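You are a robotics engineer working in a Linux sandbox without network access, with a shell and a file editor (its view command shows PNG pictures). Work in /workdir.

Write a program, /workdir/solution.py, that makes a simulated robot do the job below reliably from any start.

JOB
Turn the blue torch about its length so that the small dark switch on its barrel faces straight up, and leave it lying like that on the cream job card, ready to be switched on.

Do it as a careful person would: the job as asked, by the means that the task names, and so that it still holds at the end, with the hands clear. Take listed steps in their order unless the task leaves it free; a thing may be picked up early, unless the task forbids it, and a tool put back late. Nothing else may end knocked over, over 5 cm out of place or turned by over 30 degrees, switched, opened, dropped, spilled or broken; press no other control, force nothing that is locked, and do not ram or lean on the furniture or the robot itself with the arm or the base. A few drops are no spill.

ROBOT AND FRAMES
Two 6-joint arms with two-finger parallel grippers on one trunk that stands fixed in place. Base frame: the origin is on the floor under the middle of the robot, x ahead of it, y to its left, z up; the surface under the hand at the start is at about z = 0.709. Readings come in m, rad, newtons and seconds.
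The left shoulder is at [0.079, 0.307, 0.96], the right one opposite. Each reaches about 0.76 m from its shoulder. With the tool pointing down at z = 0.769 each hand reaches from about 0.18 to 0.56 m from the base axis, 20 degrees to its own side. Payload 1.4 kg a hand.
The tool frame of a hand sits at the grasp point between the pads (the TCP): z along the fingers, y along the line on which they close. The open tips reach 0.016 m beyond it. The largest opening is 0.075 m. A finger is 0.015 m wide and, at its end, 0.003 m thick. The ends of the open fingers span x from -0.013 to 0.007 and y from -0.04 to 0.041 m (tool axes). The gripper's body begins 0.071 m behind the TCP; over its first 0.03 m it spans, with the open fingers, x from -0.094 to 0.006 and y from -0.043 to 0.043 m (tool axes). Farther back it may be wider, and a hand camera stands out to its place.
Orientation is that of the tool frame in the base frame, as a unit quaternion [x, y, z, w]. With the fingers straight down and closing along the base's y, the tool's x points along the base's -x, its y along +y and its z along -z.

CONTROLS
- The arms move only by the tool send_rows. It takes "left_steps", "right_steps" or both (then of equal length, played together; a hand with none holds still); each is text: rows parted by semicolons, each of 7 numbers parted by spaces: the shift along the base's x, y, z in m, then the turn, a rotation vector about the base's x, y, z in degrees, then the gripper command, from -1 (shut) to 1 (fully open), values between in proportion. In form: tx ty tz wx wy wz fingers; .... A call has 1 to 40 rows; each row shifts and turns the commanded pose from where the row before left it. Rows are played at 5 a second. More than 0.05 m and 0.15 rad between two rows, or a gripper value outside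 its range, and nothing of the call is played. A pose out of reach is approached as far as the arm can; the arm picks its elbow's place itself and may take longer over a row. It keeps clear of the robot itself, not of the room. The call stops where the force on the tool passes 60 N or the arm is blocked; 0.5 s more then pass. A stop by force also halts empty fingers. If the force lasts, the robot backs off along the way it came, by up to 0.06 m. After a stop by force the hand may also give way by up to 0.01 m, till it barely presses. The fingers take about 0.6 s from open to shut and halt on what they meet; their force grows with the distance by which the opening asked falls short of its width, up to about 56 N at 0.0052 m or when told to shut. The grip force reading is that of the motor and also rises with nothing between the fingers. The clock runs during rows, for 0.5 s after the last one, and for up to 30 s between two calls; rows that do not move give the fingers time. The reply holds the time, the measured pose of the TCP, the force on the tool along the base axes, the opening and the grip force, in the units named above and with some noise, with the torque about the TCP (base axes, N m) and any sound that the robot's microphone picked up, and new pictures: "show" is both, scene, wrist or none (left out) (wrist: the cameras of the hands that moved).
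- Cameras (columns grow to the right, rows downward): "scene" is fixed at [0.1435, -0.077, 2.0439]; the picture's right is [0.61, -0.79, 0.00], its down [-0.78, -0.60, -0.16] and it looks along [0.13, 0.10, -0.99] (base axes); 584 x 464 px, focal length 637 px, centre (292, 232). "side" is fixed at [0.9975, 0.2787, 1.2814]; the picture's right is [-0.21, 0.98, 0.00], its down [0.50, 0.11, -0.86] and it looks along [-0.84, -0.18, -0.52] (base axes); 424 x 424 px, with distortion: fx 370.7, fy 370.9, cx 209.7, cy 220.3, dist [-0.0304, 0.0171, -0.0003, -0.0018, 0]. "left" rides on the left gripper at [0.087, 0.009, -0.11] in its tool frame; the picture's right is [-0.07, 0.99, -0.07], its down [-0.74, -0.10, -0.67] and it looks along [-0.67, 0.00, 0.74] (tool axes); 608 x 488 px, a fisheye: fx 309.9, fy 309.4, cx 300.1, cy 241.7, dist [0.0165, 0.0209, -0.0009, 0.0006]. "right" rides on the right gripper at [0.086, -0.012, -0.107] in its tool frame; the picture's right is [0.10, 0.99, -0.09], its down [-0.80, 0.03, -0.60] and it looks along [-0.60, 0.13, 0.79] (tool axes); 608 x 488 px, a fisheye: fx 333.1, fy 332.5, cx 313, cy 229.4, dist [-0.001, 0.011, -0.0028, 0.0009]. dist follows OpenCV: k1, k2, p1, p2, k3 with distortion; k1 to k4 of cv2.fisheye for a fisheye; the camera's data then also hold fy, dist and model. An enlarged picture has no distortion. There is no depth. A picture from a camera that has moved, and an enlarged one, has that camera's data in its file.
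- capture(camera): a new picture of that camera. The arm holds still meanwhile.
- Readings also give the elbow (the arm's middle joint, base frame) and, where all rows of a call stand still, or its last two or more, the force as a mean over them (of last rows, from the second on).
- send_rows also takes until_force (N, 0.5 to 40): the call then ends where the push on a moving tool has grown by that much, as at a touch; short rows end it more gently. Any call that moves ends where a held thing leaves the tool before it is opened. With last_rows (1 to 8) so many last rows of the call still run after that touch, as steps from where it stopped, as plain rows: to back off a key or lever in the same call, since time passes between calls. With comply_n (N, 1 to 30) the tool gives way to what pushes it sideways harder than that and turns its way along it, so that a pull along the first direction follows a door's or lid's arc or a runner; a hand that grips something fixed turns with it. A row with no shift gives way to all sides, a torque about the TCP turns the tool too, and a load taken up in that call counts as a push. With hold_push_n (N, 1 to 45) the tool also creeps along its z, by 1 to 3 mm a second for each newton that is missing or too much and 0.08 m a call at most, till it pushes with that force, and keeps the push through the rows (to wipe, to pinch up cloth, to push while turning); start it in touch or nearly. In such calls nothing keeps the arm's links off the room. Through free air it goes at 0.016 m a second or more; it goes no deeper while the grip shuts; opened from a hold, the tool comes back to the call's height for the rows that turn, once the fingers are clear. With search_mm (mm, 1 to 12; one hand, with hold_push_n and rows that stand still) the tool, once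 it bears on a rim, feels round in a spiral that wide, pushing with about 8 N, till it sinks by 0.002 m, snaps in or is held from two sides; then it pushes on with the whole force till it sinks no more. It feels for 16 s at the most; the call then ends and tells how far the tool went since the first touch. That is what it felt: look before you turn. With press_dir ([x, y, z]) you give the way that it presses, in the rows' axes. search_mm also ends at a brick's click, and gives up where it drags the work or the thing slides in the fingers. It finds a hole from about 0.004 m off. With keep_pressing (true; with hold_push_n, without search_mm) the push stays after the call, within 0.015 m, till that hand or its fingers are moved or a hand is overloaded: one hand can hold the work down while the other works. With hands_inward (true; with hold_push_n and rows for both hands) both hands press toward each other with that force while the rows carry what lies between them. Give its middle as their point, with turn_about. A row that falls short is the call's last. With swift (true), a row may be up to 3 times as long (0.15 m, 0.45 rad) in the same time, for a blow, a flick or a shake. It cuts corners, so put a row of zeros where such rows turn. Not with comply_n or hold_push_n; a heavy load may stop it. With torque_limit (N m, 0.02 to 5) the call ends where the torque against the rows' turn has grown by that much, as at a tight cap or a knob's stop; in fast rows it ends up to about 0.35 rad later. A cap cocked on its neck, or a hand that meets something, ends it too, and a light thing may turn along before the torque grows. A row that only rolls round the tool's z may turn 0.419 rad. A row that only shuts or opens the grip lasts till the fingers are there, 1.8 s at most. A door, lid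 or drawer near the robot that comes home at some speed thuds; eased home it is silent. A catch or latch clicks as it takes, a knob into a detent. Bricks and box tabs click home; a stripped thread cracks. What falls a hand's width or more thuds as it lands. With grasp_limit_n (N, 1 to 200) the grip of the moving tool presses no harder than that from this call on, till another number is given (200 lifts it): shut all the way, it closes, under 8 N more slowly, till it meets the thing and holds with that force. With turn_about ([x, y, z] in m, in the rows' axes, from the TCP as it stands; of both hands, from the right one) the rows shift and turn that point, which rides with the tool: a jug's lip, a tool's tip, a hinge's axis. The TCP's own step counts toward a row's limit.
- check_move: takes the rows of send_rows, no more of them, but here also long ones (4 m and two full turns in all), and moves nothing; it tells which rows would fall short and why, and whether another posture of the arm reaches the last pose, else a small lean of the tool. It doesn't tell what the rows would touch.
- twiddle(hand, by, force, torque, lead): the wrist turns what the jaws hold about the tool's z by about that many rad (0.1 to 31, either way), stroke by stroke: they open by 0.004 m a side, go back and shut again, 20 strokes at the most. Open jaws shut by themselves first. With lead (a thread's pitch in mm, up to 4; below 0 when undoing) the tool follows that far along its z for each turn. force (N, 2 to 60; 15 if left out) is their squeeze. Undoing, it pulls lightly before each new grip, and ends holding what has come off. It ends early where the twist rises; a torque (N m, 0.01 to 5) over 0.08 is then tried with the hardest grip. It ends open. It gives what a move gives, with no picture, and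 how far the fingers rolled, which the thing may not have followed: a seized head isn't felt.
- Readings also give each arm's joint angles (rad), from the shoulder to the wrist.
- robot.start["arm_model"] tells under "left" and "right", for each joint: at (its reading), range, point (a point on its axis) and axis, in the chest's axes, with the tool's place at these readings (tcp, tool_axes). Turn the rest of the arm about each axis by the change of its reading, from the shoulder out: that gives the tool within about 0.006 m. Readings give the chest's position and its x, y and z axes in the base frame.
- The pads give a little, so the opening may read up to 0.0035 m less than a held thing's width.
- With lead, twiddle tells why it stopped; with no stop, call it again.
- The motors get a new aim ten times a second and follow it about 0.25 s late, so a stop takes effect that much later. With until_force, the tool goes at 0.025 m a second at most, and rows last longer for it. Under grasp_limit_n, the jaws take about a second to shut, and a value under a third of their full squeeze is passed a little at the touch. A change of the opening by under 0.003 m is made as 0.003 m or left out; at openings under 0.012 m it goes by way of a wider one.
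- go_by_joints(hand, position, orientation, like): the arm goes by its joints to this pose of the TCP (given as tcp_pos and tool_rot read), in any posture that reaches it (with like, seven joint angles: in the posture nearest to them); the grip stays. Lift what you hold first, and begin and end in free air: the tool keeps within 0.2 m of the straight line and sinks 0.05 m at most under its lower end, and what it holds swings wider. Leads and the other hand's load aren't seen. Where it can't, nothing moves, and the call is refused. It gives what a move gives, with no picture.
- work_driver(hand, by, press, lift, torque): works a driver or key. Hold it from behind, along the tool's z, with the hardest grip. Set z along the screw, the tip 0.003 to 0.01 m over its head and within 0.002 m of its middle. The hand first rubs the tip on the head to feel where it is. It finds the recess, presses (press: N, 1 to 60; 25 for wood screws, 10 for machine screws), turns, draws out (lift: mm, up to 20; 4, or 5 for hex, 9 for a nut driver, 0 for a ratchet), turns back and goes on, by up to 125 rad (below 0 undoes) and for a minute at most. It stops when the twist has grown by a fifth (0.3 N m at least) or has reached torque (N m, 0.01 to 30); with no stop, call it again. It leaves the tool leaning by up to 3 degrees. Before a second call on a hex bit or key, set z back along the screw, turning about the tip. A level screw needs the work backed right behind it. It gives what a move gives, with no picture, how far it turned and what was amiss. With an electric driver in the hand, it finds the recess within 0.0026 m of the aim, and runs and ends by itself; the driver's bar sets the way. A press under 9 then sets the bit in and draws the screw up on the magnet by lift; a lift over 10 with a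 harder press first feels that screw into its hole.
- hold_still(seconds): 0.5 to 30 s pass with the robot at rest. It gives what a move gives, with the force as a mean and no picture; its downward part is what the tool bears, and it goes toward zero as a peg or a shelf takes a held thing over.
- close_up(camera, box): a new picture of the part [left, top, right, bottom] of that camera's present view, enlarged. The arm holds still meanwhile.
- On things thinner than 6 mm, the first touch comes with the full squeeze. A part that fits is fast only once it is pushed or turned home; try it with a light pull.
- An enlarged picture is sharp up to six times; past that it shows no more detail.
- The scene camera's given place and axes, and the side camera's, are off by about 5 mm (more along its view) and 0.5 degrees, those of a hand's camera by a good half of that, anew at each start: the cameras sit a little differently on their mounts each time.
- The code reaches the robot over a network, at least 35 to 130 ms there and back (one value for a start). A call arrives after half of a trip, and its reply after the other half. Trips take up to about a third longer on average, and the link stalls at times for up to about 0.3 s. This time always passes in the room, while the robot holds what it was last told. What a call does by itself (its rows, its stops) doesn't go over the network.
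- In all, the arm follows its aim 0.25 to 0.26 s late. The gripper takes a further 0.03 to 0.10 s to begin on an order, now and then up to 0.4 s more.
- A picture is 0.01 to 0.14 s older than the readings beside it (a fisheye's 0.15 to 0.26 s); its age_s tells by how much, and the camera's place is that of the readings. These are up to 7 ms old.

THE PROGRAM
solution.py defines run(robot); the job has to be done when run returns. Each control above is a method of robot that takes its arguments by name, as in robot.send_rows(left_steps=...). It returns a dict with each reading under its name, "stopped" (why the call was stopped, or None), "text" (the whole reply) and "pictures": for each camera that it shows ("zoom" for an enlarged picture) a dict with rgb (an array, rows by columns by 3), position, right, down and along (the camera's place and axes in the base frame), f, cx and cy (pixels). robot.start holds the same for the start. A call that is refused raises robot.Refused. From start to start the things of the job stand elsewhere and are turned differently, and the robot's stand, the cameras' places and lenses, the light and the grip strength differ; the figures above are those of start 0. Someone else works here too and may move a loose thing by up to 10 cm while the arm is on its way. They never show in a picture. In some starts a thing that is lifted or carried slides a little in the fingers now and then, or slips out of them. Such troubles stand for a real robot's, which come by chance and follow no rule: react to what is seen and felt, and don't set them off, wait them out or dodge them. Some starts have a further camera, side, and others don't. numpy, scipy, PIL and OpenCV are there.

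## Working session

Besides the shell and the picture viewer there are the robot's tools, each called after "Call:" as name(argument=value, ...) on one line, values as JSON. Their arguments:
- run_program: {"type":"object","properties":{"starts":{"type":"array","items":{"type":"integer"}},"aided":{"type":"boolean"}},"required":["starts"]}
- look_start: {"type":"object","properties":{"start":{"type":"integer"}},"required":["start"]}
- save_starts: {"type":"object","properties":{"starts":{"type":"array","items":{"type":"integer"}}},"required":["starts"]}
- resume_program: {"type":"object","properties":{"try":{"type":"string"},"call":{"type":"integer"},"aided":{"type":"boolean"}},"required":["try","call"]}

Start 0 reads:
clock: 0.0
left_tcp_pos: [0.3808, 0.4495, 0.9085]
left_tool_rot: [-0.001, 1.0, 0.006, -0.001]
left_ft_force: [0.1, -0.4, -0.4]
left_wrist_torque: [0.01, -0.02, -0.02]
left_grip_width: 0.0751
left_finger_force: 0.2
left_joint angles: [-0.384, 0.496, 0.0, 1.491, 1.154, 1.583, -0.382]
left_elbow: [0.1949, 0.355, 1.1919]
right_tcp_pos: [0.3124, -0.2409, 0.9655]
right_tool_rot: [0.002, 1.0, 0.004, 0.002]
right_ft_force: [-0.7, -0.3, -0.5]
right_wrist_torque: [0.02, 0.0, -0.02]
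right_grip_width: 0.0751
right_finger_force: 0.1
right_joint angles: [0.192, 0.112, 0.0, 1.766, 1.26, 1.564, 0.195]
right_elbow: [0.1081, -0.291, 1.2221]
chest position: [0.0, 0.0001, 0.96]
chest axes: [[1.0, 0.0, 0.0], [0.0, 1.0, 0.0], [0.0, 0.0, 1.0]]
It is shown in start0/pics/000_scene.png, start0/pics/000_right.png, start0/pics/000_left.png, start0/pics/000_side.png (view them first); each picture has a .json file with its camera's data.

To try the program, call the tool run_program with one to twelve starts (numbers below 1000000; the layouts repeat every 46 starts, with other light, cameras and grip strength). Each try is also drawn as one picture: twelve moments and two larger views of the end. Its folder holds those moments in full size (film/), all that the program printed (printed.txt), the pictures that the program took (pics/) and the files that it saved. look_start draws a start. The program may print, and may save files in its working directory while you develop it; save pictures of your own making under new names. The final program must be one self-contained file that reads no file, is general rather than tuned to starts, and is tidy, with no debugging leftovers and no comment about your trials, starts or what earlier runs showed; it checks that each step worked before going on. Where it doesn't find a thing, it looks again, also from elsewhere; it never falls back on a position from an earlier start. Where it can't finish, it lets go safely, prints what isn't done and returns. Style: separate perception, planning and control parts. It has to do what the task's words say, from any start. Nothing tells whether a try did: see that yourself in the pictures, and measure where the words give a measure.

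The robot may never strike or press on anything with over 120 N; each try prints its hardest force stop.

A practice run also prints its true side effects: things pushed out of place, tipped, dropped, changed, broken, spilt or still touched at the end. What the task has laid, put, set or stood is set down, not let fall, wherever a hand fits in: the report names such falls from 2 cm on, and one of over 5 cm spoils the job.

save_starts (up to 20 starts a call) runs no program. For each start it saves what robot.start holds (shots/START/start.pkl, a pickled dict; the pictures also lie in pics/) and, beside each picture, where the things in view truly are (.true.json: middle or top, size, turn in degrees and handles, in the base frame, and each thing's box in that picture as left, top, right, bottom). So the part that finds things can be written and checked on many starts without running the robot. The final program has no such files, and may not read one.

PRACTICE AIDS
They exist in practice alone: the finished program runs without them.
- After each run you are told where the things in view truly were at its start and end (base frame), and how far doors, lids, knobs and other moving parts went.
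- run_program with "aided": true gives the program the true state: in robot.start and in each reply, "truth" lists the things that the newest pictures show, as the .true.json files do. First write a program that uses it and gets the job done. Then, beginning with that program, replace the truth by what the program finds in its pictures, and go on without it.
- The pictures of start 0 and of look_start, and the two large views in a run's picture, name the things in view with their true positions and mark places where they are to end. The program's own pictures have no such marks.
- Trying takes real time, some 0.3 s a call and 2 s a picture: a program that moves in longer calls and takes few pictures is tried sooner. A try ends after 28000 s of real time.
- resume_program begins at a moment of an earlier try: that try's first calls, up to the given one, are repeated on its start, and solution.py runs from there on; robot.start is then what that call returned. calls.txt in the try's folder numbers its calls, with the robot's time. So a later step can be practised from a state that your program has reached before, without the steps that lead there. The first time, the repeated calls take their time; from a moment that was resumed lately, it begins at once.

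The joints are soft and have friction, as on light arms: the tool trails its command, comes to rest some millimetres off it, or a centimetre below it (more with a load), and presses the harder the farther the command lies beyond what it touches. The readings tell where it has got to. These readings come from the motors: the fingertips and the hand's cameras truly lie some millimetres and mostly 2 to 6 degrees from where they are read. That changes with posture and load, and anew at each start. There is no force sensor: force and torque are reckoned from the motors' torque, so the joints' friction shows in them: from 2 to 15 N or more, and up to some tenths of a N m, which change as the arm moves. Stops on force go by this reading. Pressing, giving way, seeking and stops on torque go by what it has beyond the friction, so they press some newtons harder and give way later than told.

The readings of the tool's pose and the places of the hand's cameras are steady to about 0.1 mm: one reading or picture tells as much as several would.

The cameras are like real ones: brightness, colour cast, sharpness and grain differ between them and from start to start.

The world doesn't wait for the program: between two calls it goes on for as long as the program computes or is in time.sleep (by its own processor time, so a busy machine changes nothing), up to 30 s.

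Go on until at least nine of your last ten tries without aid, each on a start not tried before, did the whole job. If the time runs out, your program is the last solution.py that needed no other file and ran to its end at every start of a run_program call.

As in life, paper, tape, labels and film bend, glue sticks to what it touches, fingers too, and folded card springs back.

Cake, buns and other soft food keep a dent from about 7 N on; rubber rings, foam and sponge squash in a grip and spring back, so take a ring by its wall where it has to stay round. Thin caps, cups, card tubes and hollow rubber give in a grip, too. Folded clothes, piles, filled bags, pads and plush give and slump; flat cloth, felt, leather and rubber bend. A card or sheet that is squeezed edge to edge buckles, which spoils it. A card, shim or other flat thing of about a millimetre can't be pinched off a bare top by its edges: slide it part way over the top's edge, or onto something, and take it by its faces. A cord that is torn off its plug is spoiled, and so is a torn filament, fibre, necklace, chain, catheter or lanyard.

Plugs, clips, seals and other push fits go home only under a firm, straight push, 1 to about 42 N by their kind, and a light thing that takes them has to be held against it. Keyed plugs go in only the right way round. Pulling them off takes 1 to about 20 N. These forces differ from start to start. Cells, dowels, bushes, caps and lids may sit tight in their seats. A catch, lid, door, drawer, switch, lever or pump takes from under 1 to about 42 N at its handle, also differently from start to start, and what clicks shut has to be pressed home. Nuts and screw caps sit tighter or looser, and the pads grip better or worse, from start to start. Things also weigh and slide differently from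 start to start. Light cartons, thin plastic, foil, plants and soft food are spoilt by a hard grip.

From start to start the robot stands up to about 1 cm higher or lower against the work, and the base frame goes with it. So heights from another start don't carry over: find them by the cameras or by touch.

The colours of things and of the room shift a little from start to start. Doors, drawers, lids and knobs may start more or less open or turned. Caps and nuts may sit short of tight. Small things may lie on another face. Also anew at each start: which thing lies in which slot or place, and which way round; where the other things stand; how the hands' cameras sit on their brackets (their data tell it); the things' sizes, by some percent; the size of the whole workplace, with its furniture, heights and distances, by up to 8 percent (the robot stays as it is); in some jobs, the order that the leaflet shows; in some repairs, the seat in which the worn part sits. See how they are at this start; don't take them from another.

```bash
cd /workdir; ls -laR . | head -50; for f in start0/pics/*.json; do echo $f; cat $f; echo; done; nproc; python3 -V; pip list 2>/dev/null | head -50
```

```text
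.:
total 16
drwxr-xr-x  4 agent agent 4096 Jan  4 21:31 .
drwxr-xr-x 22 root  root  4096 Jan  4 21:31 ..
drwxr-xr-x  2 agent agent 4096 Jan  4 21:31 pics
drwxr-xr-x  3 agent agent 4096 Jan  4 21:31 start0

./pics:
total 8
drwxr-xr-x 2 agent agent 4096 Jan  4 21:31 .
drwxr-xr-x 4 agent agent 4096 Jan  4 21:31 ..

./start0:
total 12
drwxr-xr-x 3 agent agent 4096 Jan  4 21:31 .
drwxr-xr-x 4 agent agent 4096 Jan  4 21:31 ..
drwxr-xr-x 2 agent agent 4096 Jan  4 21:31 pics

./start0/pics:
total 1416
drwxr-xr-x 2 agent agent   4096 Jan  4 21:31 .
drwxr-xr-x 3 agent agent   4096 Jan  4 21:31 ..
-rw-r--r-- 1 agent agent    273 Jan  1  1970 000_left.json
-rw-r--r-- 1 agent agent 340724 Jan  1  1970 000_left.png
-rw-r--r-- 1 agent agent    272 Jan  1  1970 000_right.json
-rw-r--r-- 1 agent agent 381861 Jan  1  1970 000_right.png
-rw-r--r-- 1 agent agent    198 Jan  1  1970 000_scene.json
-rw-r--r-- 1 agent agent 450306 Jan  1  1970 000_scene.png
-rw-r--r-- 1 agent agent    274 Jan  1  1970 000_side.json
-rw-r--r-- 1 agent agent 243594 Jan  1  1970 000_side.png
start0/pics/000_left.json
{"position": [0.2934, 0.458, 1.0183], "right": [0.0734, 0.9941, 0.0801], "down": [0.7381, -0.1081, 0.6659], "along": [0.6706, 0.0103, -0.7417], "f": 309.9, "cx": 300.1, "cy": 241.7, "fy": 309.4, "dist": [0.0165, 0.0209, -0.0009, 0.0006], "model": "fisheye", "age_s": 0.185}
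start0/pics/000_right.json
{"position": [0.2262, -0.2542, 1.0718], "right": [-0.0957, 0.991, 0.0943], "down": [0.7949, 0.0191, 0.6064], "along": [0.5991, 0.133, -0.7895], "f": 333.1, "cx": 313.0, "cy": 229.4, "fy": 332.5, "dist": [-0.001, 0.011, -0.0028, 0.0009], "model": "fisheye", "age_s": 0.221}
start0/pics/000_scene.json
{"position": [0.1435, -0.077, 2.0439], "right": [0.6116, -0.7912, 0.0], "down": [-0.7804, -0.6032, -0.1646], "along": [0.1302, 0.1007, -0.9864], "f": 637.4, "cx": 292.0, "cy": 232.0, "age_s": 0.103}
start0/pics/000_side.json
{"position": [0.9975, 0.2787, 1.2814], "right": [-0.2131, 0.977, 0.0], "down": [0.5041, 0.11, -0.8566], "along": [-0.8369, -0.1826, -0.516], "f": 370.7, "cx": 209.7, "cy": 220.3, "fy": 370.9, "dist": [-0.0304, 0.0171, -0.0003, -0.0018, 0], "model": "radial", "age_s": 0.093}
2
Python 3.13.15
```

View /workdir/start0/pics/000_scene.png

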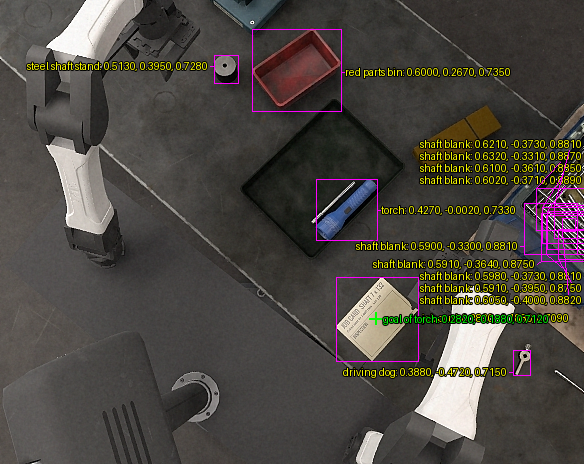

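View /workdir/start0/pics/000_right.png

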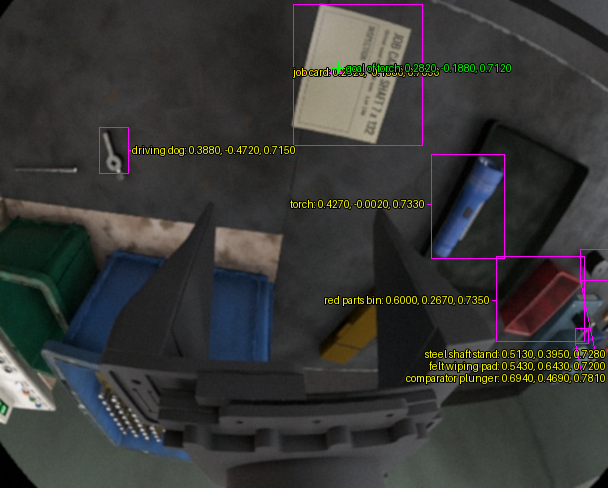

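View /workdir/start0/pics/000_left.png

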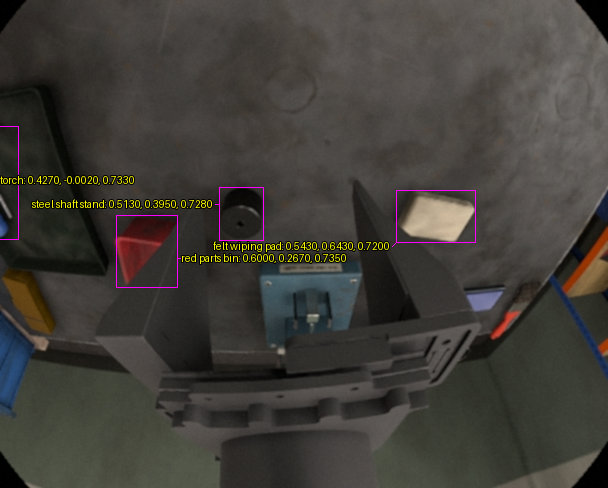

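View /workdir/start0/pics/000_side.png

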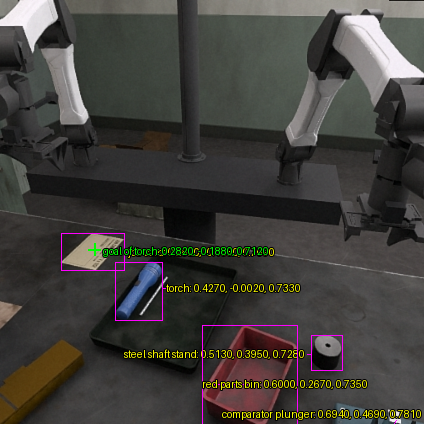

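Call:
save_starts(starts=[0,1,2,3,4,5,6,7,8,9,10,11,12,13,14,15,16,17,18,19])

```text
shots/0: start.pkl, pics/000_scene.true.json, pics/000_right.true.json, pics/000_left.true.json, pics/000_side.true.json
shots/1: start.pkl, pics/000_scene.true.json, pics/000_right.true.json, pics/000_left.true.json, pics/000_side.true.json
shots/2: start.pkl, pics/000_scene.true.json, pics/000_right.true.json, pics/000_left.true.json, pics/000_side.true.json
shots/3: start.pkl, pics/000_scene.true.json, pics/000_right.true.json, pics/000_left.true.json, pics/000_side.true.json
shots/4: start.pkl, pics/000_scene.true.json, pics/000_right.true.json, pics/000_left.true.json, pics/000_side.true.json
shots/5: start.pkl, pics/000_scene.true.json, pics/000_right.true.json, pics/000_left.true.json, pics/000_side.true.json
shots/6: start.pkl, pics/000_scene.true.json, pics/000_right.true.json, pics/000_left.true.json, pics/000_side.true.json
shots/7: start.pkl, pics/000_scene.true.json, pics/000_right.true.json, pics/000_left.true.json, pics/000_side.true.json
shots/8: start.pkl, pics/000_scene.true.json, pics/000_right.true.json, pics/000_left.true.json, pics/000_side.true.json
shots/9: start.pkl, pics/000_scene.true.json, pics/000_right.true.json, pics/000_left.true.json, pics/000_side.true.json
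shots/10: start.pkl, pics/000_scene.true.json, pics/000_right.true.json, pics/000_left.true.json, pics/000_side.true.json
shots/11: start.pkl, pics/000_scene.true.json, pics/000_right.true.json, pics/000_left.true.json, pics/000_side.true.json
shots/12: start.pkl, pics/000_scene.true.json, pics/000_right.true.json, pics/000_left.true.json, pics/000_side.true.json
shots/13: start.pkl, pics/000_scene.true.json, pics/000_right.true.json, pics/000_left.true.json, pics/000_side.true.json
shots/14: start.pkl, pics/000_scene.true.json, pics/000_right.true.json, pics/000_left.true.json, pics/000_side.true.json
shots/15: start.pkl, pics/000_scene.true.json, pics/000_right.true.json, pics/000_left.true.json, pics/000_side.true.json
shots/16: start.pkl, pics/000_scene.true.json, pics/000_right.true.json, pics/000_left.true.json, pics/000_side.true.json
shots/17: start.pkl, pics/000_scene.true.json, pics/000_right.true.json, pics/000_left.true.json, pics/000_side.true.json
shots/18: start.pkl, pics/000_scene.true.json, pics/000_right.true.json, pics/000_left.true.json, pics/000_side.true.json
shots/19: start.pkl, pics/000_scene.true.json, pics/000_right.true.json, pics/000_left.true.json, pics/000_side.true.json
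```

```bash
cd /workdir; ls -R shots/0 shots/1; cat shots/0/pics/000_scene.true.json | head -c 6000; echo; python3 -c "
import pickle
d=pickle.load(open('shots/0/start.pkl','rb'))
for k,v in d.items():
    if k=='pictures':
        for c,p in v.items(): print(c,{a:(b.shape if hasattr(b,'shape') else b) for a,b in p.items()})
    else: print(k,repr(v))
"
```

```text
shots/0:
pics
start.pkl

shots/0/pics:
000_left.json
000_left.png
000_left.true.json
000_right.json
000_right.png
000_right.true.json
000_scene.json
000_scene.png
000_scene.true.json
000_side.json
000_side.png
000_side.true.json

shots/1:
pics
start.pkl

shots/1/pics:
000_left.json
000_left.png
000_left.true.json
000_right.json
000_right.png
000_right.true.json
000_scene.json
000_scene.png
000_scene.true.json
000_side.json
000_side.png
000_side.true.json
{"time_s": 0.0, "things": [{"name": "torch", "centre": [0.427, -0.002, 0.733], "size": [0.156, 0.042, 0.041], "yaw": 173.0, "tilt": 0, "foot_top_z": [0.713, 0.754], "handles": [[0.449, -0.004, 0.729]], "box": [316, 179, 377, 240]}, {"name": "job card", "centre": [0.282, -0.188, 0.709], "size": [0.143, 0.101, 0.0], "yaw": -5.0, "tilt": 0, "foot_top_z": [0.709, 0.709], "box": [336, 277, 418, 361]}, {"name": "steel shaft stand", "centre": [0.513, 0.395, 0.728], "size": [0.049, 0.049, 0.039], "yaw": 152.0, "tilt": 0, "foot_top_z": [0.709, 0.748], "box": [214, 55, 238, 83]}, {"name": "shaft blank", "centre": [0.59, -0.33, 0.881], "size": [0.01, 0.01, 0.127], "yaw": 171.0, "tilt": 89, "foot_top_z": [0.874, 0.888], "box": [524, 203, 577, 254]}, {"name": "felt wiping pad", "centre": [0.543, 0.643, 0.72], "corners": [[0.561, 0.591, 0.722], [0.582, 0.681, 0.722], [0.526, 0.695, 0.722], [0.504, 0.605, 0.722]], "top_z": 0.73}, {"name": "shaft blank", "centre": [0.591, -0.364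, 0.875], "size": [0.01, 0.01, 0.127], "yaw": -16.0, "tilt": 89, "foot_top_z": [0.868, 0.881], "box": [541, 213, 584, 261]}, {"name": "shaft blank", "centre": [0.598, -0.373, 0.881], "size": [0.01, 0.01, 0.127], "yaw": -13.0, "tilt": 89, "foot_top_z": [0.873, 0.889], "box": [546, 215, 584, 254]}, {"name": "shaft blank", "centre": [0.602, -0.371, 0.889], "size": [0.01, 0.01, 0.127], "yaw": -8.0, "tilt": 87, "foot_top_z": [0.879, 0.898], "box": [547, 211, 584, 249]}, {"name": "shaft blank", "centre": [0.591, -0.395, 0.875], "size": [0.01, 0.01, 0.127], "yaw": -16.0, "tilt": 89, "foot_top_z": [0.868, 0.881], "box": [558, 229, 584, 259]}, {"name": "shaft blank", "centre": [0.61, -0.361, 0.885], "size": [0.01, 0.01, 0.127], "yaw": -6.0, "tilt": 79, "foot_top_z": [0.869, 0.902], "box": [542, 207, 584, 243]}, {"name": "red parts bin", "centre": [0.6, 0.267, 0.735], "size": [0.161, 0.1, 0.051], "yaw": 164.0, "tilt": 0, "foot_top_z": [0.709, 0.76], "box": [252, 29, 341, 111]}, {"name": "comparator plunger", "centre": [0.694, 0.469, 0.781], "moves": "slides", "axis": [1.0, -0.06, 0.0], "now": -0.0, "shut_open": [0.0, 0.012]}, {"name": "shaft blank", "centre": [0.632, -0.331, 0.887], "size": [0.01, 0.01, 0.127], "yaw": 177.0, "tilt": 90, "foot_top_z": [0.881, 0.894], "box": [536, 188, 584, 230]}, {"name": "shaft blank", "centre": [0.605, -0.4, 0.882], "size": [0.01, 0.01, 0.127], "yaw": -14.0, "tilt": 88, "foot_top_z": [0.874, 0.889], "box": [562, 218, 575, 231]}, {"name": "shaft blank", "centre": [0.621, -0.373, 0.881], "size": [0.01, 0.01, 0.127], "yaw": -10.0, "tilt": 83, "foot_top_z": [0.866, 0.896], "box": [554, 205, 584, 238]}, {"name": "driving dog", "centre": [0.388, -0.472, 0.715], "size": [0.053, 0.021, 0.012], "yaw": -170.0, "tilt": 0, "foot_top_z": [0.709, 0.721], "box":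 [513, 350, 530, 375]}]}
stopped None
text 'clock: 0.0\nleft_tcp_pos: [0.3808, 0.4495, 0.9085]\nleft_tool_rot: [-0.001, 1.0, 0.006, -0.001]\nleft_ft_force: [0.1, -0.4, -0.4]\nleft_wrist_torque: [0.01, -0.02, -0.02]\nleft_grip_width: 0.0751\nleft_finger_force: 0.2\nleft_joint angles: [-0.384, 0.496, 0.0, 1.491, 1.154, 1.583, -0.382]\nleft_elbow: [0.1949, 0.355, 1.1919]\nright_tcp_pos: [0.3124, -0.2409, 0.9655]\nright_tool_rot: [0.002, 1.0, 0.004, 0.002]\nright_ft_force: [-0.7, -0.3, -0.5]\nright_wrist_torque: [0.02, 0.0, -0.02]\nright_grip_width: 0.0751\nright_finger_force: 0.1\nright_joint angles: [0.192, 0.112, 0.0, 1.766, 1.26, 1.564, 0.195]\nright_elbow: [0.1081, -0.291, 1.2221]\nchest position: [0.0, 0.0001, 0.96]\nchest axes: [[1.0, 0.0, 0.0], [0.0, 1.0, 0.0], [0.0, 0.0, 1.0]]'
clock 0.0
left_tcp_pos [0.3808, 0.4495, 0.9085]
left_tool_rot [-0.001, 1.0, 0.006, -0.001]
left_ft_force [0.1, -0.4, -0.4]
left_wrist_torque [0.01, -0.02, -0.02]
left_grip_width 0.0751
left_finger_force 0.2
left_joint angles [-0.384, 0.496, 0.0, 1.491, 1.154, 1.583, -0.382]
left_elbow [0.1949, 0.355, 1.1919]
right_tcp_pos [0.3124, -0.2409, 0.9655]
right_tool_rot [0.002, 1.0, 0.004, 0.002]
right_ft_force [-0.7, -0.3, -0.5]
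right_wrist_torque [0.02, 0.0, -0.02]
right_grip_width 0.0751
right_finger_force 0.1
right_joint angles [0.192, 0.112, 0.0, 1.766, 1.26, 1.564, 0.195]
right_elbow [0.1081, -0.291, 1.2221]
chest position [0.0, 0.0001, 0.96]
chest axes [[1.0, 0.0, 0.0], [0.0, 1.0, 0.0], [0.0, 0.0, 1.0]]
scene {'position': (3,), 'right': (3,), 'down': (3,), 'along': (3,), 'f': 637.4, 'cx': 292.0, 'cy': 232.0, 'age_s': 0.103, 'rgb': (464, 584, 3)}
right {'position': (3,), 'right': (3,), 'down': (3,), 'along': (3,), 'f': 333.1, 'cx': 313.0, 'cy': 229.4, 'fy': 332.5, 'dist': (4,), 'model': 'fisheye', 'age_s': 0.221, 'rgb': (488, 608, 3)}
left {'position': (3,), 'right': (3,), 'down': (3,), 'along': (3,), 'f': 309.9, 'cx': 300.1, 'cy': 241.7, 'fy': 309.4, 'dist': (4,), 'model': 'fisheye', 'age_s': 0.185, 'rgb': (488, 608, 3)}
side {'position': (3,), 'right': (3,), 'down': (3,), 'along': (3,), 'f': 370.7, 'cx': 209.7, 'cy': 220.3, 'fy': 370.9, 'dist': (5,), 'model': 'radial', 'age_s': 0.093, 'rgb': (424, 424, 3)}
arm_model {'left': {'at': [-0.38467, 0.49498, 0.0, 1.48981, 1.15419, 1.58249, -0.38223], 'range': [[-2.58309, 3.01942], [-1.53589, 2.05949], [0.0, 0.0], [0.03491, 3.05433], [-1.53589, 1.53589], [0.03491, 3.10669], [-2.05949, 2.05949]], 'point': [[0.06, 0.3, -0.0409], [0.0785, 0.3075, 0.0], [0.0785, 0.3075, 0.0], [0.1948, 0.3545, 0.2323], [0.4251, 0.4478, 0.1887], [0.4619, 0.4627, 0.1148], [0.4252, 0.4483, 0.0794]], 'axis': [[0.0, 0.0, -1.0], [-0.3752, 0.9269, 0.0], [0.0, 0.0, 0.0], [-0.3752, 0.9269, 0.0], [-0.3752, 0.9269, 0.0], [0.9269, 0.3752, 0.0026], [0.0019, -0.0118, 0.9999]], 'slides': [False, False, False, False, False, False, False], 'tcp': [0.3809, 0.4497, -0.0515], 'tool_axes': [[-1.0, -0.0025, 0.0019], [-0.0024, 0.9999, 0.0118], [-0.0019, 0.0118, -0.9999]]}, 'right': {'at': [0.19216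, 0.111, 0.0, 1.76592, 1.25943, 1.56347, 0.19513], 'range': [[-2.58309, 3.01942], [-1.53589, 2.05949], [0.0, 0.0], [0.03491, 3.05433], [-1.53589, 1.53589], [0.03491, 3.10669], [-2.05949, 2.05949]], 'point': [[0.06, -0.3, -0.0409], [0.0796, -0.2962, 0.0], [0.0796, -0.2962, 0.0], [0.1083, -0.2906, 0.2624], [0.3554, -0.2425, 0.2458], [0.3945, -0.2349, 0.172], [0.3559, -0.2422, 0.1365]], 'axis': [[0.0, 0.0, 1.0], [-0.191, 0.9816, 0.0], [0.0, 0.0, 0.0], [-0.191, 0.9816, 0.0], [-0.191, 0.9816, 0.0], [-0.9816, -0.191, -0.0052], [0.0037, 0.0081, -1.0]], 'slides': [False, False, False, False, False, False, False], 'tcp': [0.3124, -0.241, 0.0053], 'tool_axes': [[-1.0, 0.003, -0.0037], [0.0029, 1.0, 0.0081], [0.0037, 0.0081, -1.0]]}}
```

Call:
save_starts(starts=[20,21,22,23,24,25,26,27,28,29,30,31,32,33,34,35])

```text
shots/20: start.pkl, pics/000_scene.true.json, pics/000_right.true.json, pics/000_left.true.json, pics/000_side.true.json
shots/21: start.pkl, pics/000_scene.true.json, pics/000_right.true.json, pics/000_left.true.json, pics/000_side.true.json
shots/22: start.pkl, pics/000_scene.true.json, pics/000_right.true.json, pics/000_left.true.json, pics/000_side.true.json
shots/23: start.pkl, pics/000_scene.true.json, pics/000_right.true.json, pics/000_left.true.json, pics/000_side.true.json
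shots/24: start.pkl, pics/000_scene.true.json, pics/000_right.true.json, pics/000_left.true.json, pics/000_side.true.json
shots/25: start.pkl, pics/000_scene.true.json, pics/000_right.true.json, pics/000_left.true.json, pics/000_side.true.json
shots/26: start.pkl, pics/000_scene.true.json, pics/000_right.true.json, pics/000_left.true.json, pics/000_side.true.json
shots/27: start.pkl, pics/000_scene.true.json, pics/000_right.true.json, pics/000_left.true.json, pics/000_side.true.json
shots/28: start.pkl, pics/000_scene.true.json, pics/000_right.true.json, pics/000_left.true.json, pics/000_side.true.json
shots/29: start.pkl, pics/000_scene.true.json, pics/000_right.true.json, pics/000_left.true.json, pics/000_side.true.json
shots/30: start.pkl, pics/000_scene.true.json, pics/000_right.true.json, pics/000_left.true.json, pics/000_side.true.json
shots/31: start.pkl, pics/000_scene.true.json, pics/000_right.true.json, pics/000_left.true.json, pics/000_side.true.json
shots/32: start.pkl, pics/000_scene.true.json, pics/000_right.true.json, pics/000_left.true.json, pics/000_side.true.json
shots/33: start.pkl, pics/000_scene.true.json, pics/000_right.true.json, pics/000_left.true.json, pics/000_side.true.json
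shots/34: start.pkl, pics/000_scene.true.json, pics/000_right.true.json, pics/000_left.true.json, pics/000_side.true.json
shots/35: start.pkl, pics/000_scene.true.json, pics/000_right.true.json, pics/000_left.true.json, pics/000_side.true.json
```

```bash
cd /workdir; mkdir -p dev; cat > dev/list.py <<'E'
import pickle,json,glob,os
import numpy as np
from PIL import Image
S=sorted(int(x) for x in os.listdir('shots'))
for s in S:
    d=pickle.load(open(f'shots/{s}/start.pkl','rb'))
    T={}
    for f in glob.glob(f'shots/{s}/pics/*.true.json'):
        for t in json.load(open(f))['things']: T[t['name']]=t
    t=T.get('torch');c=T.get('job card')
    print(s,list(d['pictures']),{k:v for k,v in t.items() if k not in('name','box')})
    print('    ',{k:v for k,v in c.items() if k not in('name','box')},d['right_tcp_pos'],d['left_tcp_pos'])
for k in range(0,len(S),12):
    W=Image.new('RGB',(4*500,3*400))
    for i,s in enumerate(S[k:k+12]):
        d=pickle.load(open(f'shots/{s}/start.pkl','rb'))
        W.paste(Image.fromarray(d['pictures']['scene']['rgb']).resize((500,400)),(i%4*500,i//4*400))
    W.save(f'dev/scene{k//12}.png')
E
python3 dev/list.py
```

```text
0 ['scene', 'right', 'left', 'side'] {'centre': [0.427, -0.002, 0.733], 'size': [0.156, 0.042, 0.041], 'yaw': 173.0, 'tilt': 0, 'foot_top_z': [0.713, 0.754], 'handles': [[0.449, -0.004, 0.729]]}
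     {'centre': [0.282, -0.188, 0.709], 'size': [0.143, 0.101, 0.0], 'yaw': -5.0, 'tilt': 0, 'foot_top_z': [0.709, 0.709]} [0.3124, -0.2409, 0.9655] [0.3808, 0.4495, 0.9085]
1 ['scene', 'right', 'left', 'side'] {'centre': [0.372, 0.024, 0.71], 'size': [0.144, 0.038, 0.038], 'yaw': 177.0, 'tilt': 108, 'foot_top_z': [0.682, 0.739], 'handles': [[0.392, 0.018, 0.709]]}
     {'centre': [0.426, -0.134, 0.691], 'size': [0.138, 0.098, 0.0], 'yaw': -175.0, 'tilt': 0, 'foot_top_z': [0.691, 0.691]} [0.3376, -0.2043, 0.9357] [0.2713, 0.0362, 0.9624]
2 ['scene', 'right', 'left', 'side'] {'centre': [0.334, 0.064, 0.797], 'size': [0.186, 0.05, 0.049], 'yaw': -177.0, 'tilt': 0, 'foot_top_z': [0.772, 0.822], 'handles': [[0.36, 0.067, 0.792]]}
     {'centre': [0.336, -0.182, 0.769], 'size': [0.154, 0.109, 0.001], 'yaw': -6.0, 'tilt': 0, 'foot_top_z': [0.768, 0.769]} [0.2911, -0.1632, 0.9876] [0.2678, 0.057, 0.9879]
3 ['scene', 'right', 'left', 'side'] {'centre': [0.403, 0.086, 0.747], 'size': [0.168, 0.045, 0.045], 'yaw': -172.0, 'tilt': 0, 'foot_top_z': [0.724, 0.769], 'handles': [[0.426, 0.09, 0.742]]}
     {'centre': [0.296, -0.065, 0.695], 'size': [0.141, 0.1, 0.0], 'yaw': -77.0, 'tilt': 0, 'foot_top_z': [0.695, 0.695]} [0.313, -0.1117, 0.9667] [0.3866, 0.1913, 0.9046]
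4 ['scene', 'right', 'left', 'side'] {'centre': [0.34, 0.093, 0.735], 'size': [0.172, 0.046, 0.046], 'yaw': -171.0, 'tilt': 4, 'foot_top_z': [0.711, 0.76], 'handles': [[0.363, 0.097, 0.731]]}
     {'centre': [0.342, -0.19, 0.709], 'size': [0.143, 0.101, 0.0], 'yaw': 171.0, 'tilt': 0, 'foot_top_z': [0.709, 0.709]} [0.2979, -0.1492, 0.969] [0.2658, 0.0557, 0.9917]
5 ['scene', 'right', 'left', 'side'] {'centre': [0.369, 0.148, 0.833], 'size': [0.168, 0.045, 0.044], 'yaw': -180.0, 'tilt': 0, 'foot_top_z': [0.811, 0.855], 'handles': [[0.392, 0.149, 0.828]]}
     {'centre': [0.48, 0.018, 0.781], 'size': [0.157, 0.112, 0.001], 'yaw': -91.0, 'tilt': 0, 'foot_top_z': [0.781, 0.781]} [0.3241, -0.0766, 0.9458] [0.3349, 0.2108, 0.9445]
6 ['scene', 'right', 'left', 'side'] {'centre': [0.507, 0.105, 0.816], 'size': [0.185, 0.049, 0.049], 'yaw': 178.0, 'tilt': 0, 'foot_top_z': [0.791, 0.84], 'handles': [[0.533, 0.105, 0.811]]}
     {'centre': [0.406, -0.06, 0.788], 'size': [0.159, 0.113, 0.001], 'yaw': 89.0, 'tilt': 0, 'foot_top_z': [0.787, 0.788]} [0.3094, -0.1281, 0.9978] [0.2977, 0.1472, 0.9978]
7 ['scene', 'right', 'left', 'side'] {'centre': [0.375, 0.02, 0.724], 'size': [0.158, 0.042, 0.042], 'yaw': -171.0, 'tilt': 0, 'foot_top_z': [0.703, 0.745], 'handles': [[0.397, 0.024, 0.72]]}
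     {'centre': [0.342, -0.179, 0.703], 'size': [0.139, 0.099, 0.0], 'yaw': 174.0, 'tilt': 0, 'foot_top_z': [0.703, 0.704]} [0.3932, -0.2381, 0.9422] [0.293, 0.4124, 0.9738]
8 ['scene', 'right', 'left', 'side'] {'centre': [0.385, 0.034, 0.769], 'size': [0.166, 0.044, 0.044], 'yaw': -176.0, 'tilt': 0, 'foot_top_z': [0.747, 0.791], 'handles': [[0.408, 0.037, 0.764]]}
     {'centre': [0.401, -0.067, 0.719], 'size': [0.142, 0.101, 0.0], 'yaw': -77.0, 'tilt': 0, 'foot_top_z': [0.719, 0.719]} [0.3684, -0.1389, 0.9279] [0.3128, 0.1197, 0.9539]
9 ['scene', 'right', 'left', 'side'] {'centre': [0.422, 0.037, 0.755], 'size': [0.151, 0.04, 0.04], 'yaw': 169.0, 'tilt': 0, 'foot_top_z': [0.735, 0.775], 'handles': [[0.443, 0.033, 0.75]]}
     {'centre': [0.377, -0.202, 0.705], 'size': [0.142, 0.101, 0.0], 'yaw': -16.0, 'tilt': 0, 'foot_top_z': [0.705, 0.705]} [0.3057, -0.2475, 0.9767] [0.3674, 0.4668, 0.8987]
10 ['scene', 'right', 'left', 'side'] {'centre': [0.407, 0.096, 0.797], 'size': [0.171, 0.046, 0.046], 'yaw': 180.0, 'tilt': 1, 'foot_top_z': [0.774, 0.82], 'handles': [[0.431, 0.096, 0.792]]}
     {'centre': [0.37, -0.141, 0.77], 'size': [0.155, 0.11, 0.001], 'yaw': 7.0, 'tilt': 0, 'foot_top_z': [0.77, 0.771]} [0.3042, -0.1347, 1.017] [0.3084, 0.1241, 1.0053]
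11 ['scene', 'right', 'left', 'side'] {'centre': [0.373, 0.098, 0.704], 'size': [0.165, 0.044, 0.044], 'yaw': -177.0, 'tilt': 0, 'foot_top_z': [0.682, 0.725], 'handles': [[0.396, 0.1, 0.699]]}
     {'centre': [0.42, -0.062, 0.678], 'size': [0.136, 0.097, 0.0], 'yaw': -103.0, 'tilt': 0, 'foot_top_z': [0.678, 0.678]} [0.3145, -0.1072, 0.9916] [0.3042, 0.1406, 1.0044]
12 ['scene', 'right', 'left', 'side'] {'centre': [0.342, 0.04, 0.723], 'size': [0.161, 0.043, 0.043], 'yaw': 177.0, 'tilt': 0, 'foot_top_z': [0.702, 0.745], 'handles': [[0.364, 0.039, 0.719]]}
     {'centre': [0.453, -0.027, 0.702], 'size': [0.14, 0.099, 0.0], 'yaw': 99.0, 'tilt': 0, 'foot_top_z': [0.702, 0.702]} [0.3001, -0.1439, 0.9823] [0.2965, 0.1536, 0.9848]
13 ['scene', 'right', 'left', 'side'] {'centre': [0.628, 0.142, 0.83], 'size': [0.166, 0.044, 0.044], 'yaw': 175.0, 'tilt': 0, 'foot_top_z': [0.808, 0.852], 'handles': [[0.652, 0.14, 0.826]]}
     {'centre': [0.58, -0.172, 0.804], 'size': [0.159, 0.113, 0.001], 'yaw': 21.0, 'tilt': 0, 'foot_top_z': [0.804, 0.804]} [0.2909, -0.1611, 1.0111] [0.3053, 0.1331, 1.0117]
14 ['scene', 'right', 'left', 'side'] {'centre': [0.727, 0.108, 0.813], 'size': [0.191, 0.051, 0.051], 'yaw': 178.0, 'tilt': 0, 'foot_top_z': [0.787, 0.838], 'handles': [[0.753, 0.107, 0.807]]}
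     {'centre': [0.583, -0.094, 0.787], 'size': [0.158, 0.112, 0.001], 'yaw': 67.0, 'tilt': 0, 'foot_top_z': [0.787, 0.788]} [0.3073, -0.1324, 0.9947] [0.2902, 0.1628, 0.9931]
15 ['scene', 'right', 'left', 'side'] {'centre': [0.45, 0.059, 0.823], 'size': [0.179, 0.048, 0.047], 'yaw': -177.0, 'tilt': 0, 'foot_top_z': [0.799, 0.847], 'handles': [[0.475, 0.061, 0.818]]}
     {'centre': [0.395, -0.074, 0.8], 'size': [0.158, 0.112, 0.001], 'yaw': -114.0, 'tilt': 0, 'foot_top_z': [0.799, 0.8]} [0.2556, -0.0979, 1.003] [0.2639, 0.4579, 1.0007]
16 ['scene', 'right', 'left', 'side'] {'centre': [0.367, 0.035, 0.769], 'size': [0.167, 0.044, 0.044], 'yaw': -178.0, 'tilt': 0, 'foot_top_z': [0.747, 0.791], 'handles': [[0.39, 0.036, 0.764]]}
     {'centre': [0.249, -0.136, 0.718], 'size': [0.143, 0.101, 0.0], 'yaw': 28.0, 'tilt': 0, 'foot_top_z': [0.718, 0.719]} [0.3435, -0.1928, 0.9167] [0.3191, 0.1025, 0.9581]
17 ['scene', 'right', 'left', 'side'] {'centre': [0.351, 0.065, 0.713], 'size': [0.148, 0.039, 0.039], 'yaw': -180.0, 'tilt': 0, 'foot_top_z': [0.693, 0.733], 'handles': [[0.372, 0.066, 0.709]]}
     {'centre': [0.31, -0.203, 0.69], 'size': [0.138, 0.098, 0.0], 'yaw': -52.0, 'tilt': 0, 'foot_top_z': [0.69, 0.69]} [0.3394, -0.2494, 1.0098] [0.3314, 0.0312, 0.8921]
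18 ['scene', 'right', 'left', 'side'] {'centre': [0.355, 0.147, 0.733], 'size': [0.162, 0.043, 0.043], 'yaw': 180.0, 'tilt': 0, 'foot_top_z': [0.712, 0.755], 'handles': [[0.378, 0.147, 0.729]]}
     {'centre': [0.292, -0.126, 0.708], 'size': [0.14, 0.099, 0.0], 'yaw': 163.0, 'tilt': 0, 'foot_top_z': [0.708, 0.709]} [0.3193, -0.0939, 0.9737] [0.3947, 0.1711, 0.913]
19 ['scene', 'right', 'left', 'side'] {'centre': [0.512, 0.091, 0.858], 'size': [0.183, 0.049, 0.049], 'yaw': -177.0, 'tilt': 0, 'foot_top_z': [0.834, 0.882], 'handles': [[0.537, 0.093, 0.853]]}
     {'centre': [0.578, -0.093, 0.801], 'size': [0.159, 0.113, 0.001], 'yaw': 73.0, 'tilt': 0, 'foot_top_z': [0.801, 0.801]} [0.2996, -0.1475, 0.9702] [0.2977, 0.153, 0.97]
20 ['scene', 'right', 'left', 'side'] {'centre': [0.723, 0.043, 0.83], 'size': [0.169, 0.045, 0.045], 'yaw': 174.0, 'tilt': 0, 'foot_top_z': [0.807, 0.852], 'handles': [[0.746, 0.041, 0.825]]}
     {'centre': [0.586, -0.043, 0.804], 'size': [0.159, 0.113, 0.001], 'yaw': -178.0, 'tilt': 0, 'foot_top_z': [0.803, 0.804]} [0.2544, -0.1008, 1.009] [0.2998, 0.144, 1.0094]
21 ['scene', 'right', 'left', 'side'] {'centre': [0.333, 0.095, 0.801], 'size': [0.173, 0.046, 0.046], 'yaw': -174.0, 'tilt': 0, 'foot_top_z': [0.778, 0.824], 'handles': [[0.357, 0.098, 0.796]]}
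     {'centre': [0.314, -0.073, 0.778], 'size': [0.157, 0.112, 0.001], 'yaw': 143.0, 'tilt': 0, 'foot_top_z': [0.778, 0.778]} [0.3095, -0.1331, 0.9839] [0.289, 0.1657, 1.0209]
22 ['scene', 'right', 'left', 'side'] {'centre': [0.589, 0.081, 0.735], 'size': [0.167, 0.044, 0.044], 'yaw': -175.0, 'tilt': 0, 'foot_top_z': [0.713, 0.757], 'handles': [[0.613, 0.084, 0.73]]}
     {'centre': [0.571, -0.084, 0.709], 'size': [0.144, 0.102, 0.0], 'yaw': -22.0, 'tilt': 0, 'foot_top_z': [0.709, 0.709]} [0.3106, -0.1188, 1.0005] [0.2619, 0.4603, 1.0107]
23 ['scene', 'right', 'left', 'side'] {'centre': [0.606, 0.076, 0.742], 'size': [0.153, 0.041, 0.041], 'yaw': -135.0, 'tilt': 0, 'foot_top_z': [0.722, 0.762], 'handles': [[0.62, 0.092, 0.738]]}
     {'centre': [0.624, -0.08, 0.693], 'size': [0.139, 0.099, 0.0], 'yaw': 139.0, 'tilt': 0, 'foot_top_z': [0.693, 0.694]} [0.312, -0.1148, 0.9738] [0.3144, 0.114, 0.9475]
24 ['scene', 'right', 'left', 'side'] {'centre': [0.362, 0.071, 0.748], 'size': [0.157, 0.042, 0.042], 'yaw': 176.0, 'tilt': 0, 'foot_top_z': [0.728, 0.769], 'handles': [[0.384, 0.071, 0.744]]}
     {'centre': [0.425, -0.036, 0.724], 'size': [0.143, 0.101, 0.0], 'yaw': -20.0, 'tilt': 0, 'foot_top_z': [0.724, 0.724]} [0.2594, -0.0824, 0.9952] [0.3473, 0.1895, 0.9267]
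25 ['scene', 'right', 'left', 'side'] {'centre': [0.354, -0.014, 0.77], 'size': [0.173, 0.046, 0.046], 'yaw': 171.0, 'tilt': 0, 'foot_top_z': [0.747, 0.793], 'handles': [[0.378, -0.017, 0.765]]}
     {'centre': [0.225, -0.228, 0.717], 'size': [0.143, 0.101, 0.0], 'yaw': 46.0, 'tilt': 0, 'foot_top_z': [0.717, 0.717]} [0.2895, -0.2669, 0.9838] [0.3967, 0.4039, 0.8785]
26 ['scene', 'right', 'left', 'side'] {'centre': [0.412, 0.086, 0.789], 'size': [0.162, 0.043, 0.043], 'yaw': 179.0, 'tilt': 108, 'foot_top_z': [0.756, 0.821], 'handles': [[0.435, 0.081, 0.788]]}
     {'centre': [0.492, -0.067, 0.767], 'size': [0.152, 0.108, 0.001], 'yaw': 122.0, 'tilt': 0, 'foot_top_z': [0.767, 0.767]} [0.2962, -0.1535, 1.0032] [0.3304, 0.5181, 0.9346]
27 ['scene', 'right', 'left', 'side'] {'centre': [0.369, 0.052, 0.728], 'size': [0.16, 0.043, 0.042], 'yaw': 178.0, 'tilt': 0, 'foot_top_z': [0.707, 0.749], 'handles': [[0.391, 0.051, 0.724]]}
     {'centre': [0.403, -0.078, 0.703], 'size': [0.139, 0.099, 0.0], 'yaw': -95.0, 'tilt': 0, 'foot_top_z': [0.703, 0.704]} [0.3105, -0.1251, 0.9904] [0.3168, 0.1012, 0.9642]
28 ['scene', 'right', 'left', 'side'] {'centre': [0.599, 0.073, 0.824], 'size': [0.193, 0.051, 0.051], 'yaw': 180.0, 'tilt': 0, 'foot_top_z': [0.798, 0.85], 'handles': [[0.626, 0.073, 0.819]]}
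     {'centre': [0.495, -0.081, 0.794], 'size': [0.159, 0.113, 0.001], 'yaw': 161.0, 'tilt': 0, 'foot_top_z': [0.794, 0.795]} [0.2965, -0.1517, 1.0072] [0.2629, 0.4598, 1.0039]
29 ['scene', 'right', 'left', 'side'] {'centre': [0.331, 0.044, 0.787], 'size': [0.17, 0.045, 0.045], 'yaw': 179.0, 'tilt': 0, 'foot_top_z': [0.764, 0.809], 'handles': [[0.354, 0.044, 0.782]]}
     {'centre': [0.427, -0.059, 0.764], 'size': [0.154, 0.11, 0.001], 'yaw': 124.0, 'tilt': 0, 'foot_top_z': [0.764, 0.765]} [0.3077, -0.1262, 1.0043] [0.3025, 0.1407, 0.966]
30 ['scene', 'right', 'left', 'side'] {'centre': [0.735, 0.086, 0.818], 'size': [0.188, 0.05, 0.05], 'yaw': -180.0, 'tilt': 0, 'foot_top_z': [0.794, 0.843], 'handles': [[0.761, 0.087, 0.813]]}
     {'centre': [0.587, -0.087, 0.789], 'size': [0.156, 0.111, 0.001], 'yaw': -25.0, 'tilt': 0, 'foot_top_z': [0.789, 0.79]} [0.2987, -0.1488, 1.0013] [0.2617, 0.4607, 0.9973]
31 ['scene', 'right', 'left', 'side'] {'centre': [0.518, 0.111, 0.835], 'size': [0.181, 0.048, 0.048], 'yaw': -178.0, 'tilt': 0, 'foot_top_z': [0.811, 0.859], 'handles': [[0.543, 0.112, 0.83]]}
     {'centre': [0.406, -0.112, 0.781], 'size': [0.156, 0.111, 0.001], 'yaw': 91.0, 'tilt': 0, 'foot_top_z': [0.781, 0.781]} [0.3131, -0.1119, 0.9737] [0.3275, 0.5213, 0.9501]
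32 ['scene', 'right', 'left', 'side'] {'centre': [0.323, 0.075, 0.795], 'size': [0.167, 0.045, 0.044], 'yaw': -179.0, 'tilt': 0, 'foot_top_z': [0.773, 0.817], 'handles': [[0.346, 0.076, 0.79]]}
     {'centre': [0.281, -0.071, 0.773], 'size': [0.153, 0.109, 0.001], 'yaw': 20.0, 'tilt': 0, 'foot_top_z': [0.773, 0.773]} [0.3194, -0.0991, 0.974] [0.3032, 0.1363, 1.0079]
33 ['scene', 'right', 'left', 'side'] {'centre': [0.594, 0.103, 0.768], 'size': [0.168, 0.045, 0.045], 'yaw': -134.0, 'tilt': 0, 'foot_top_z': [0.745, 0.79], 'handles': [[0.61, 0.12, 0.763]]}
     {'centre': [0.634, -0.066, 0.714], 'size': [0.144, 0.102, 0.0], 'yaw': -161.0, 'tilt': 0, 'foot_top_z': [0.714, 0.715]} [0.2578, -0.0867, 1.0037] [0.3616, 0.1542, 0.9328]
34 ['scene', 'right', 'left', 'side'] {'centre': [0.36, 0.033, 0.761], 'size': [0.168, 0.045, 0.045], 'yaw': 174.0, 'tilt': 0, 'foot_top_z': [0.738, 0.783], 'handles': [[0.383, 0.031, 0.756]]}
     {'centre': [0.328, -0.12, 0.711], 'size': [0.141, 0.1, 0.0], 'yaw': -99.0, 'tilt': 0, 'foot_top_z': [0.711, 0.712]} [0.3254, -0.2235, 0.9523] [0.315, 0.1145, 0.9628]
35 ['scene', 'right', 'left', 'side'] {'centre': [0.548, 0.092, 0.729], 'size': [0.161, 0.043, 0.043], 'yaw': -129.0, 'tilt': 0, 'foot_top_z': [0.707, 0.75], 'handles': [[0.561, 0.11, 0.724]]}
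     {'centre': [0.64, -0.085, 0.704], 'size': [0.139, 0.099, 0.0], 'yaw': 26.0, 'tilt': 0, 'foot_top_z': [0.704, 0.704]} [0.3452, -0.19, 0.9606] [0.3272, 0.5228, 0.9409]
```

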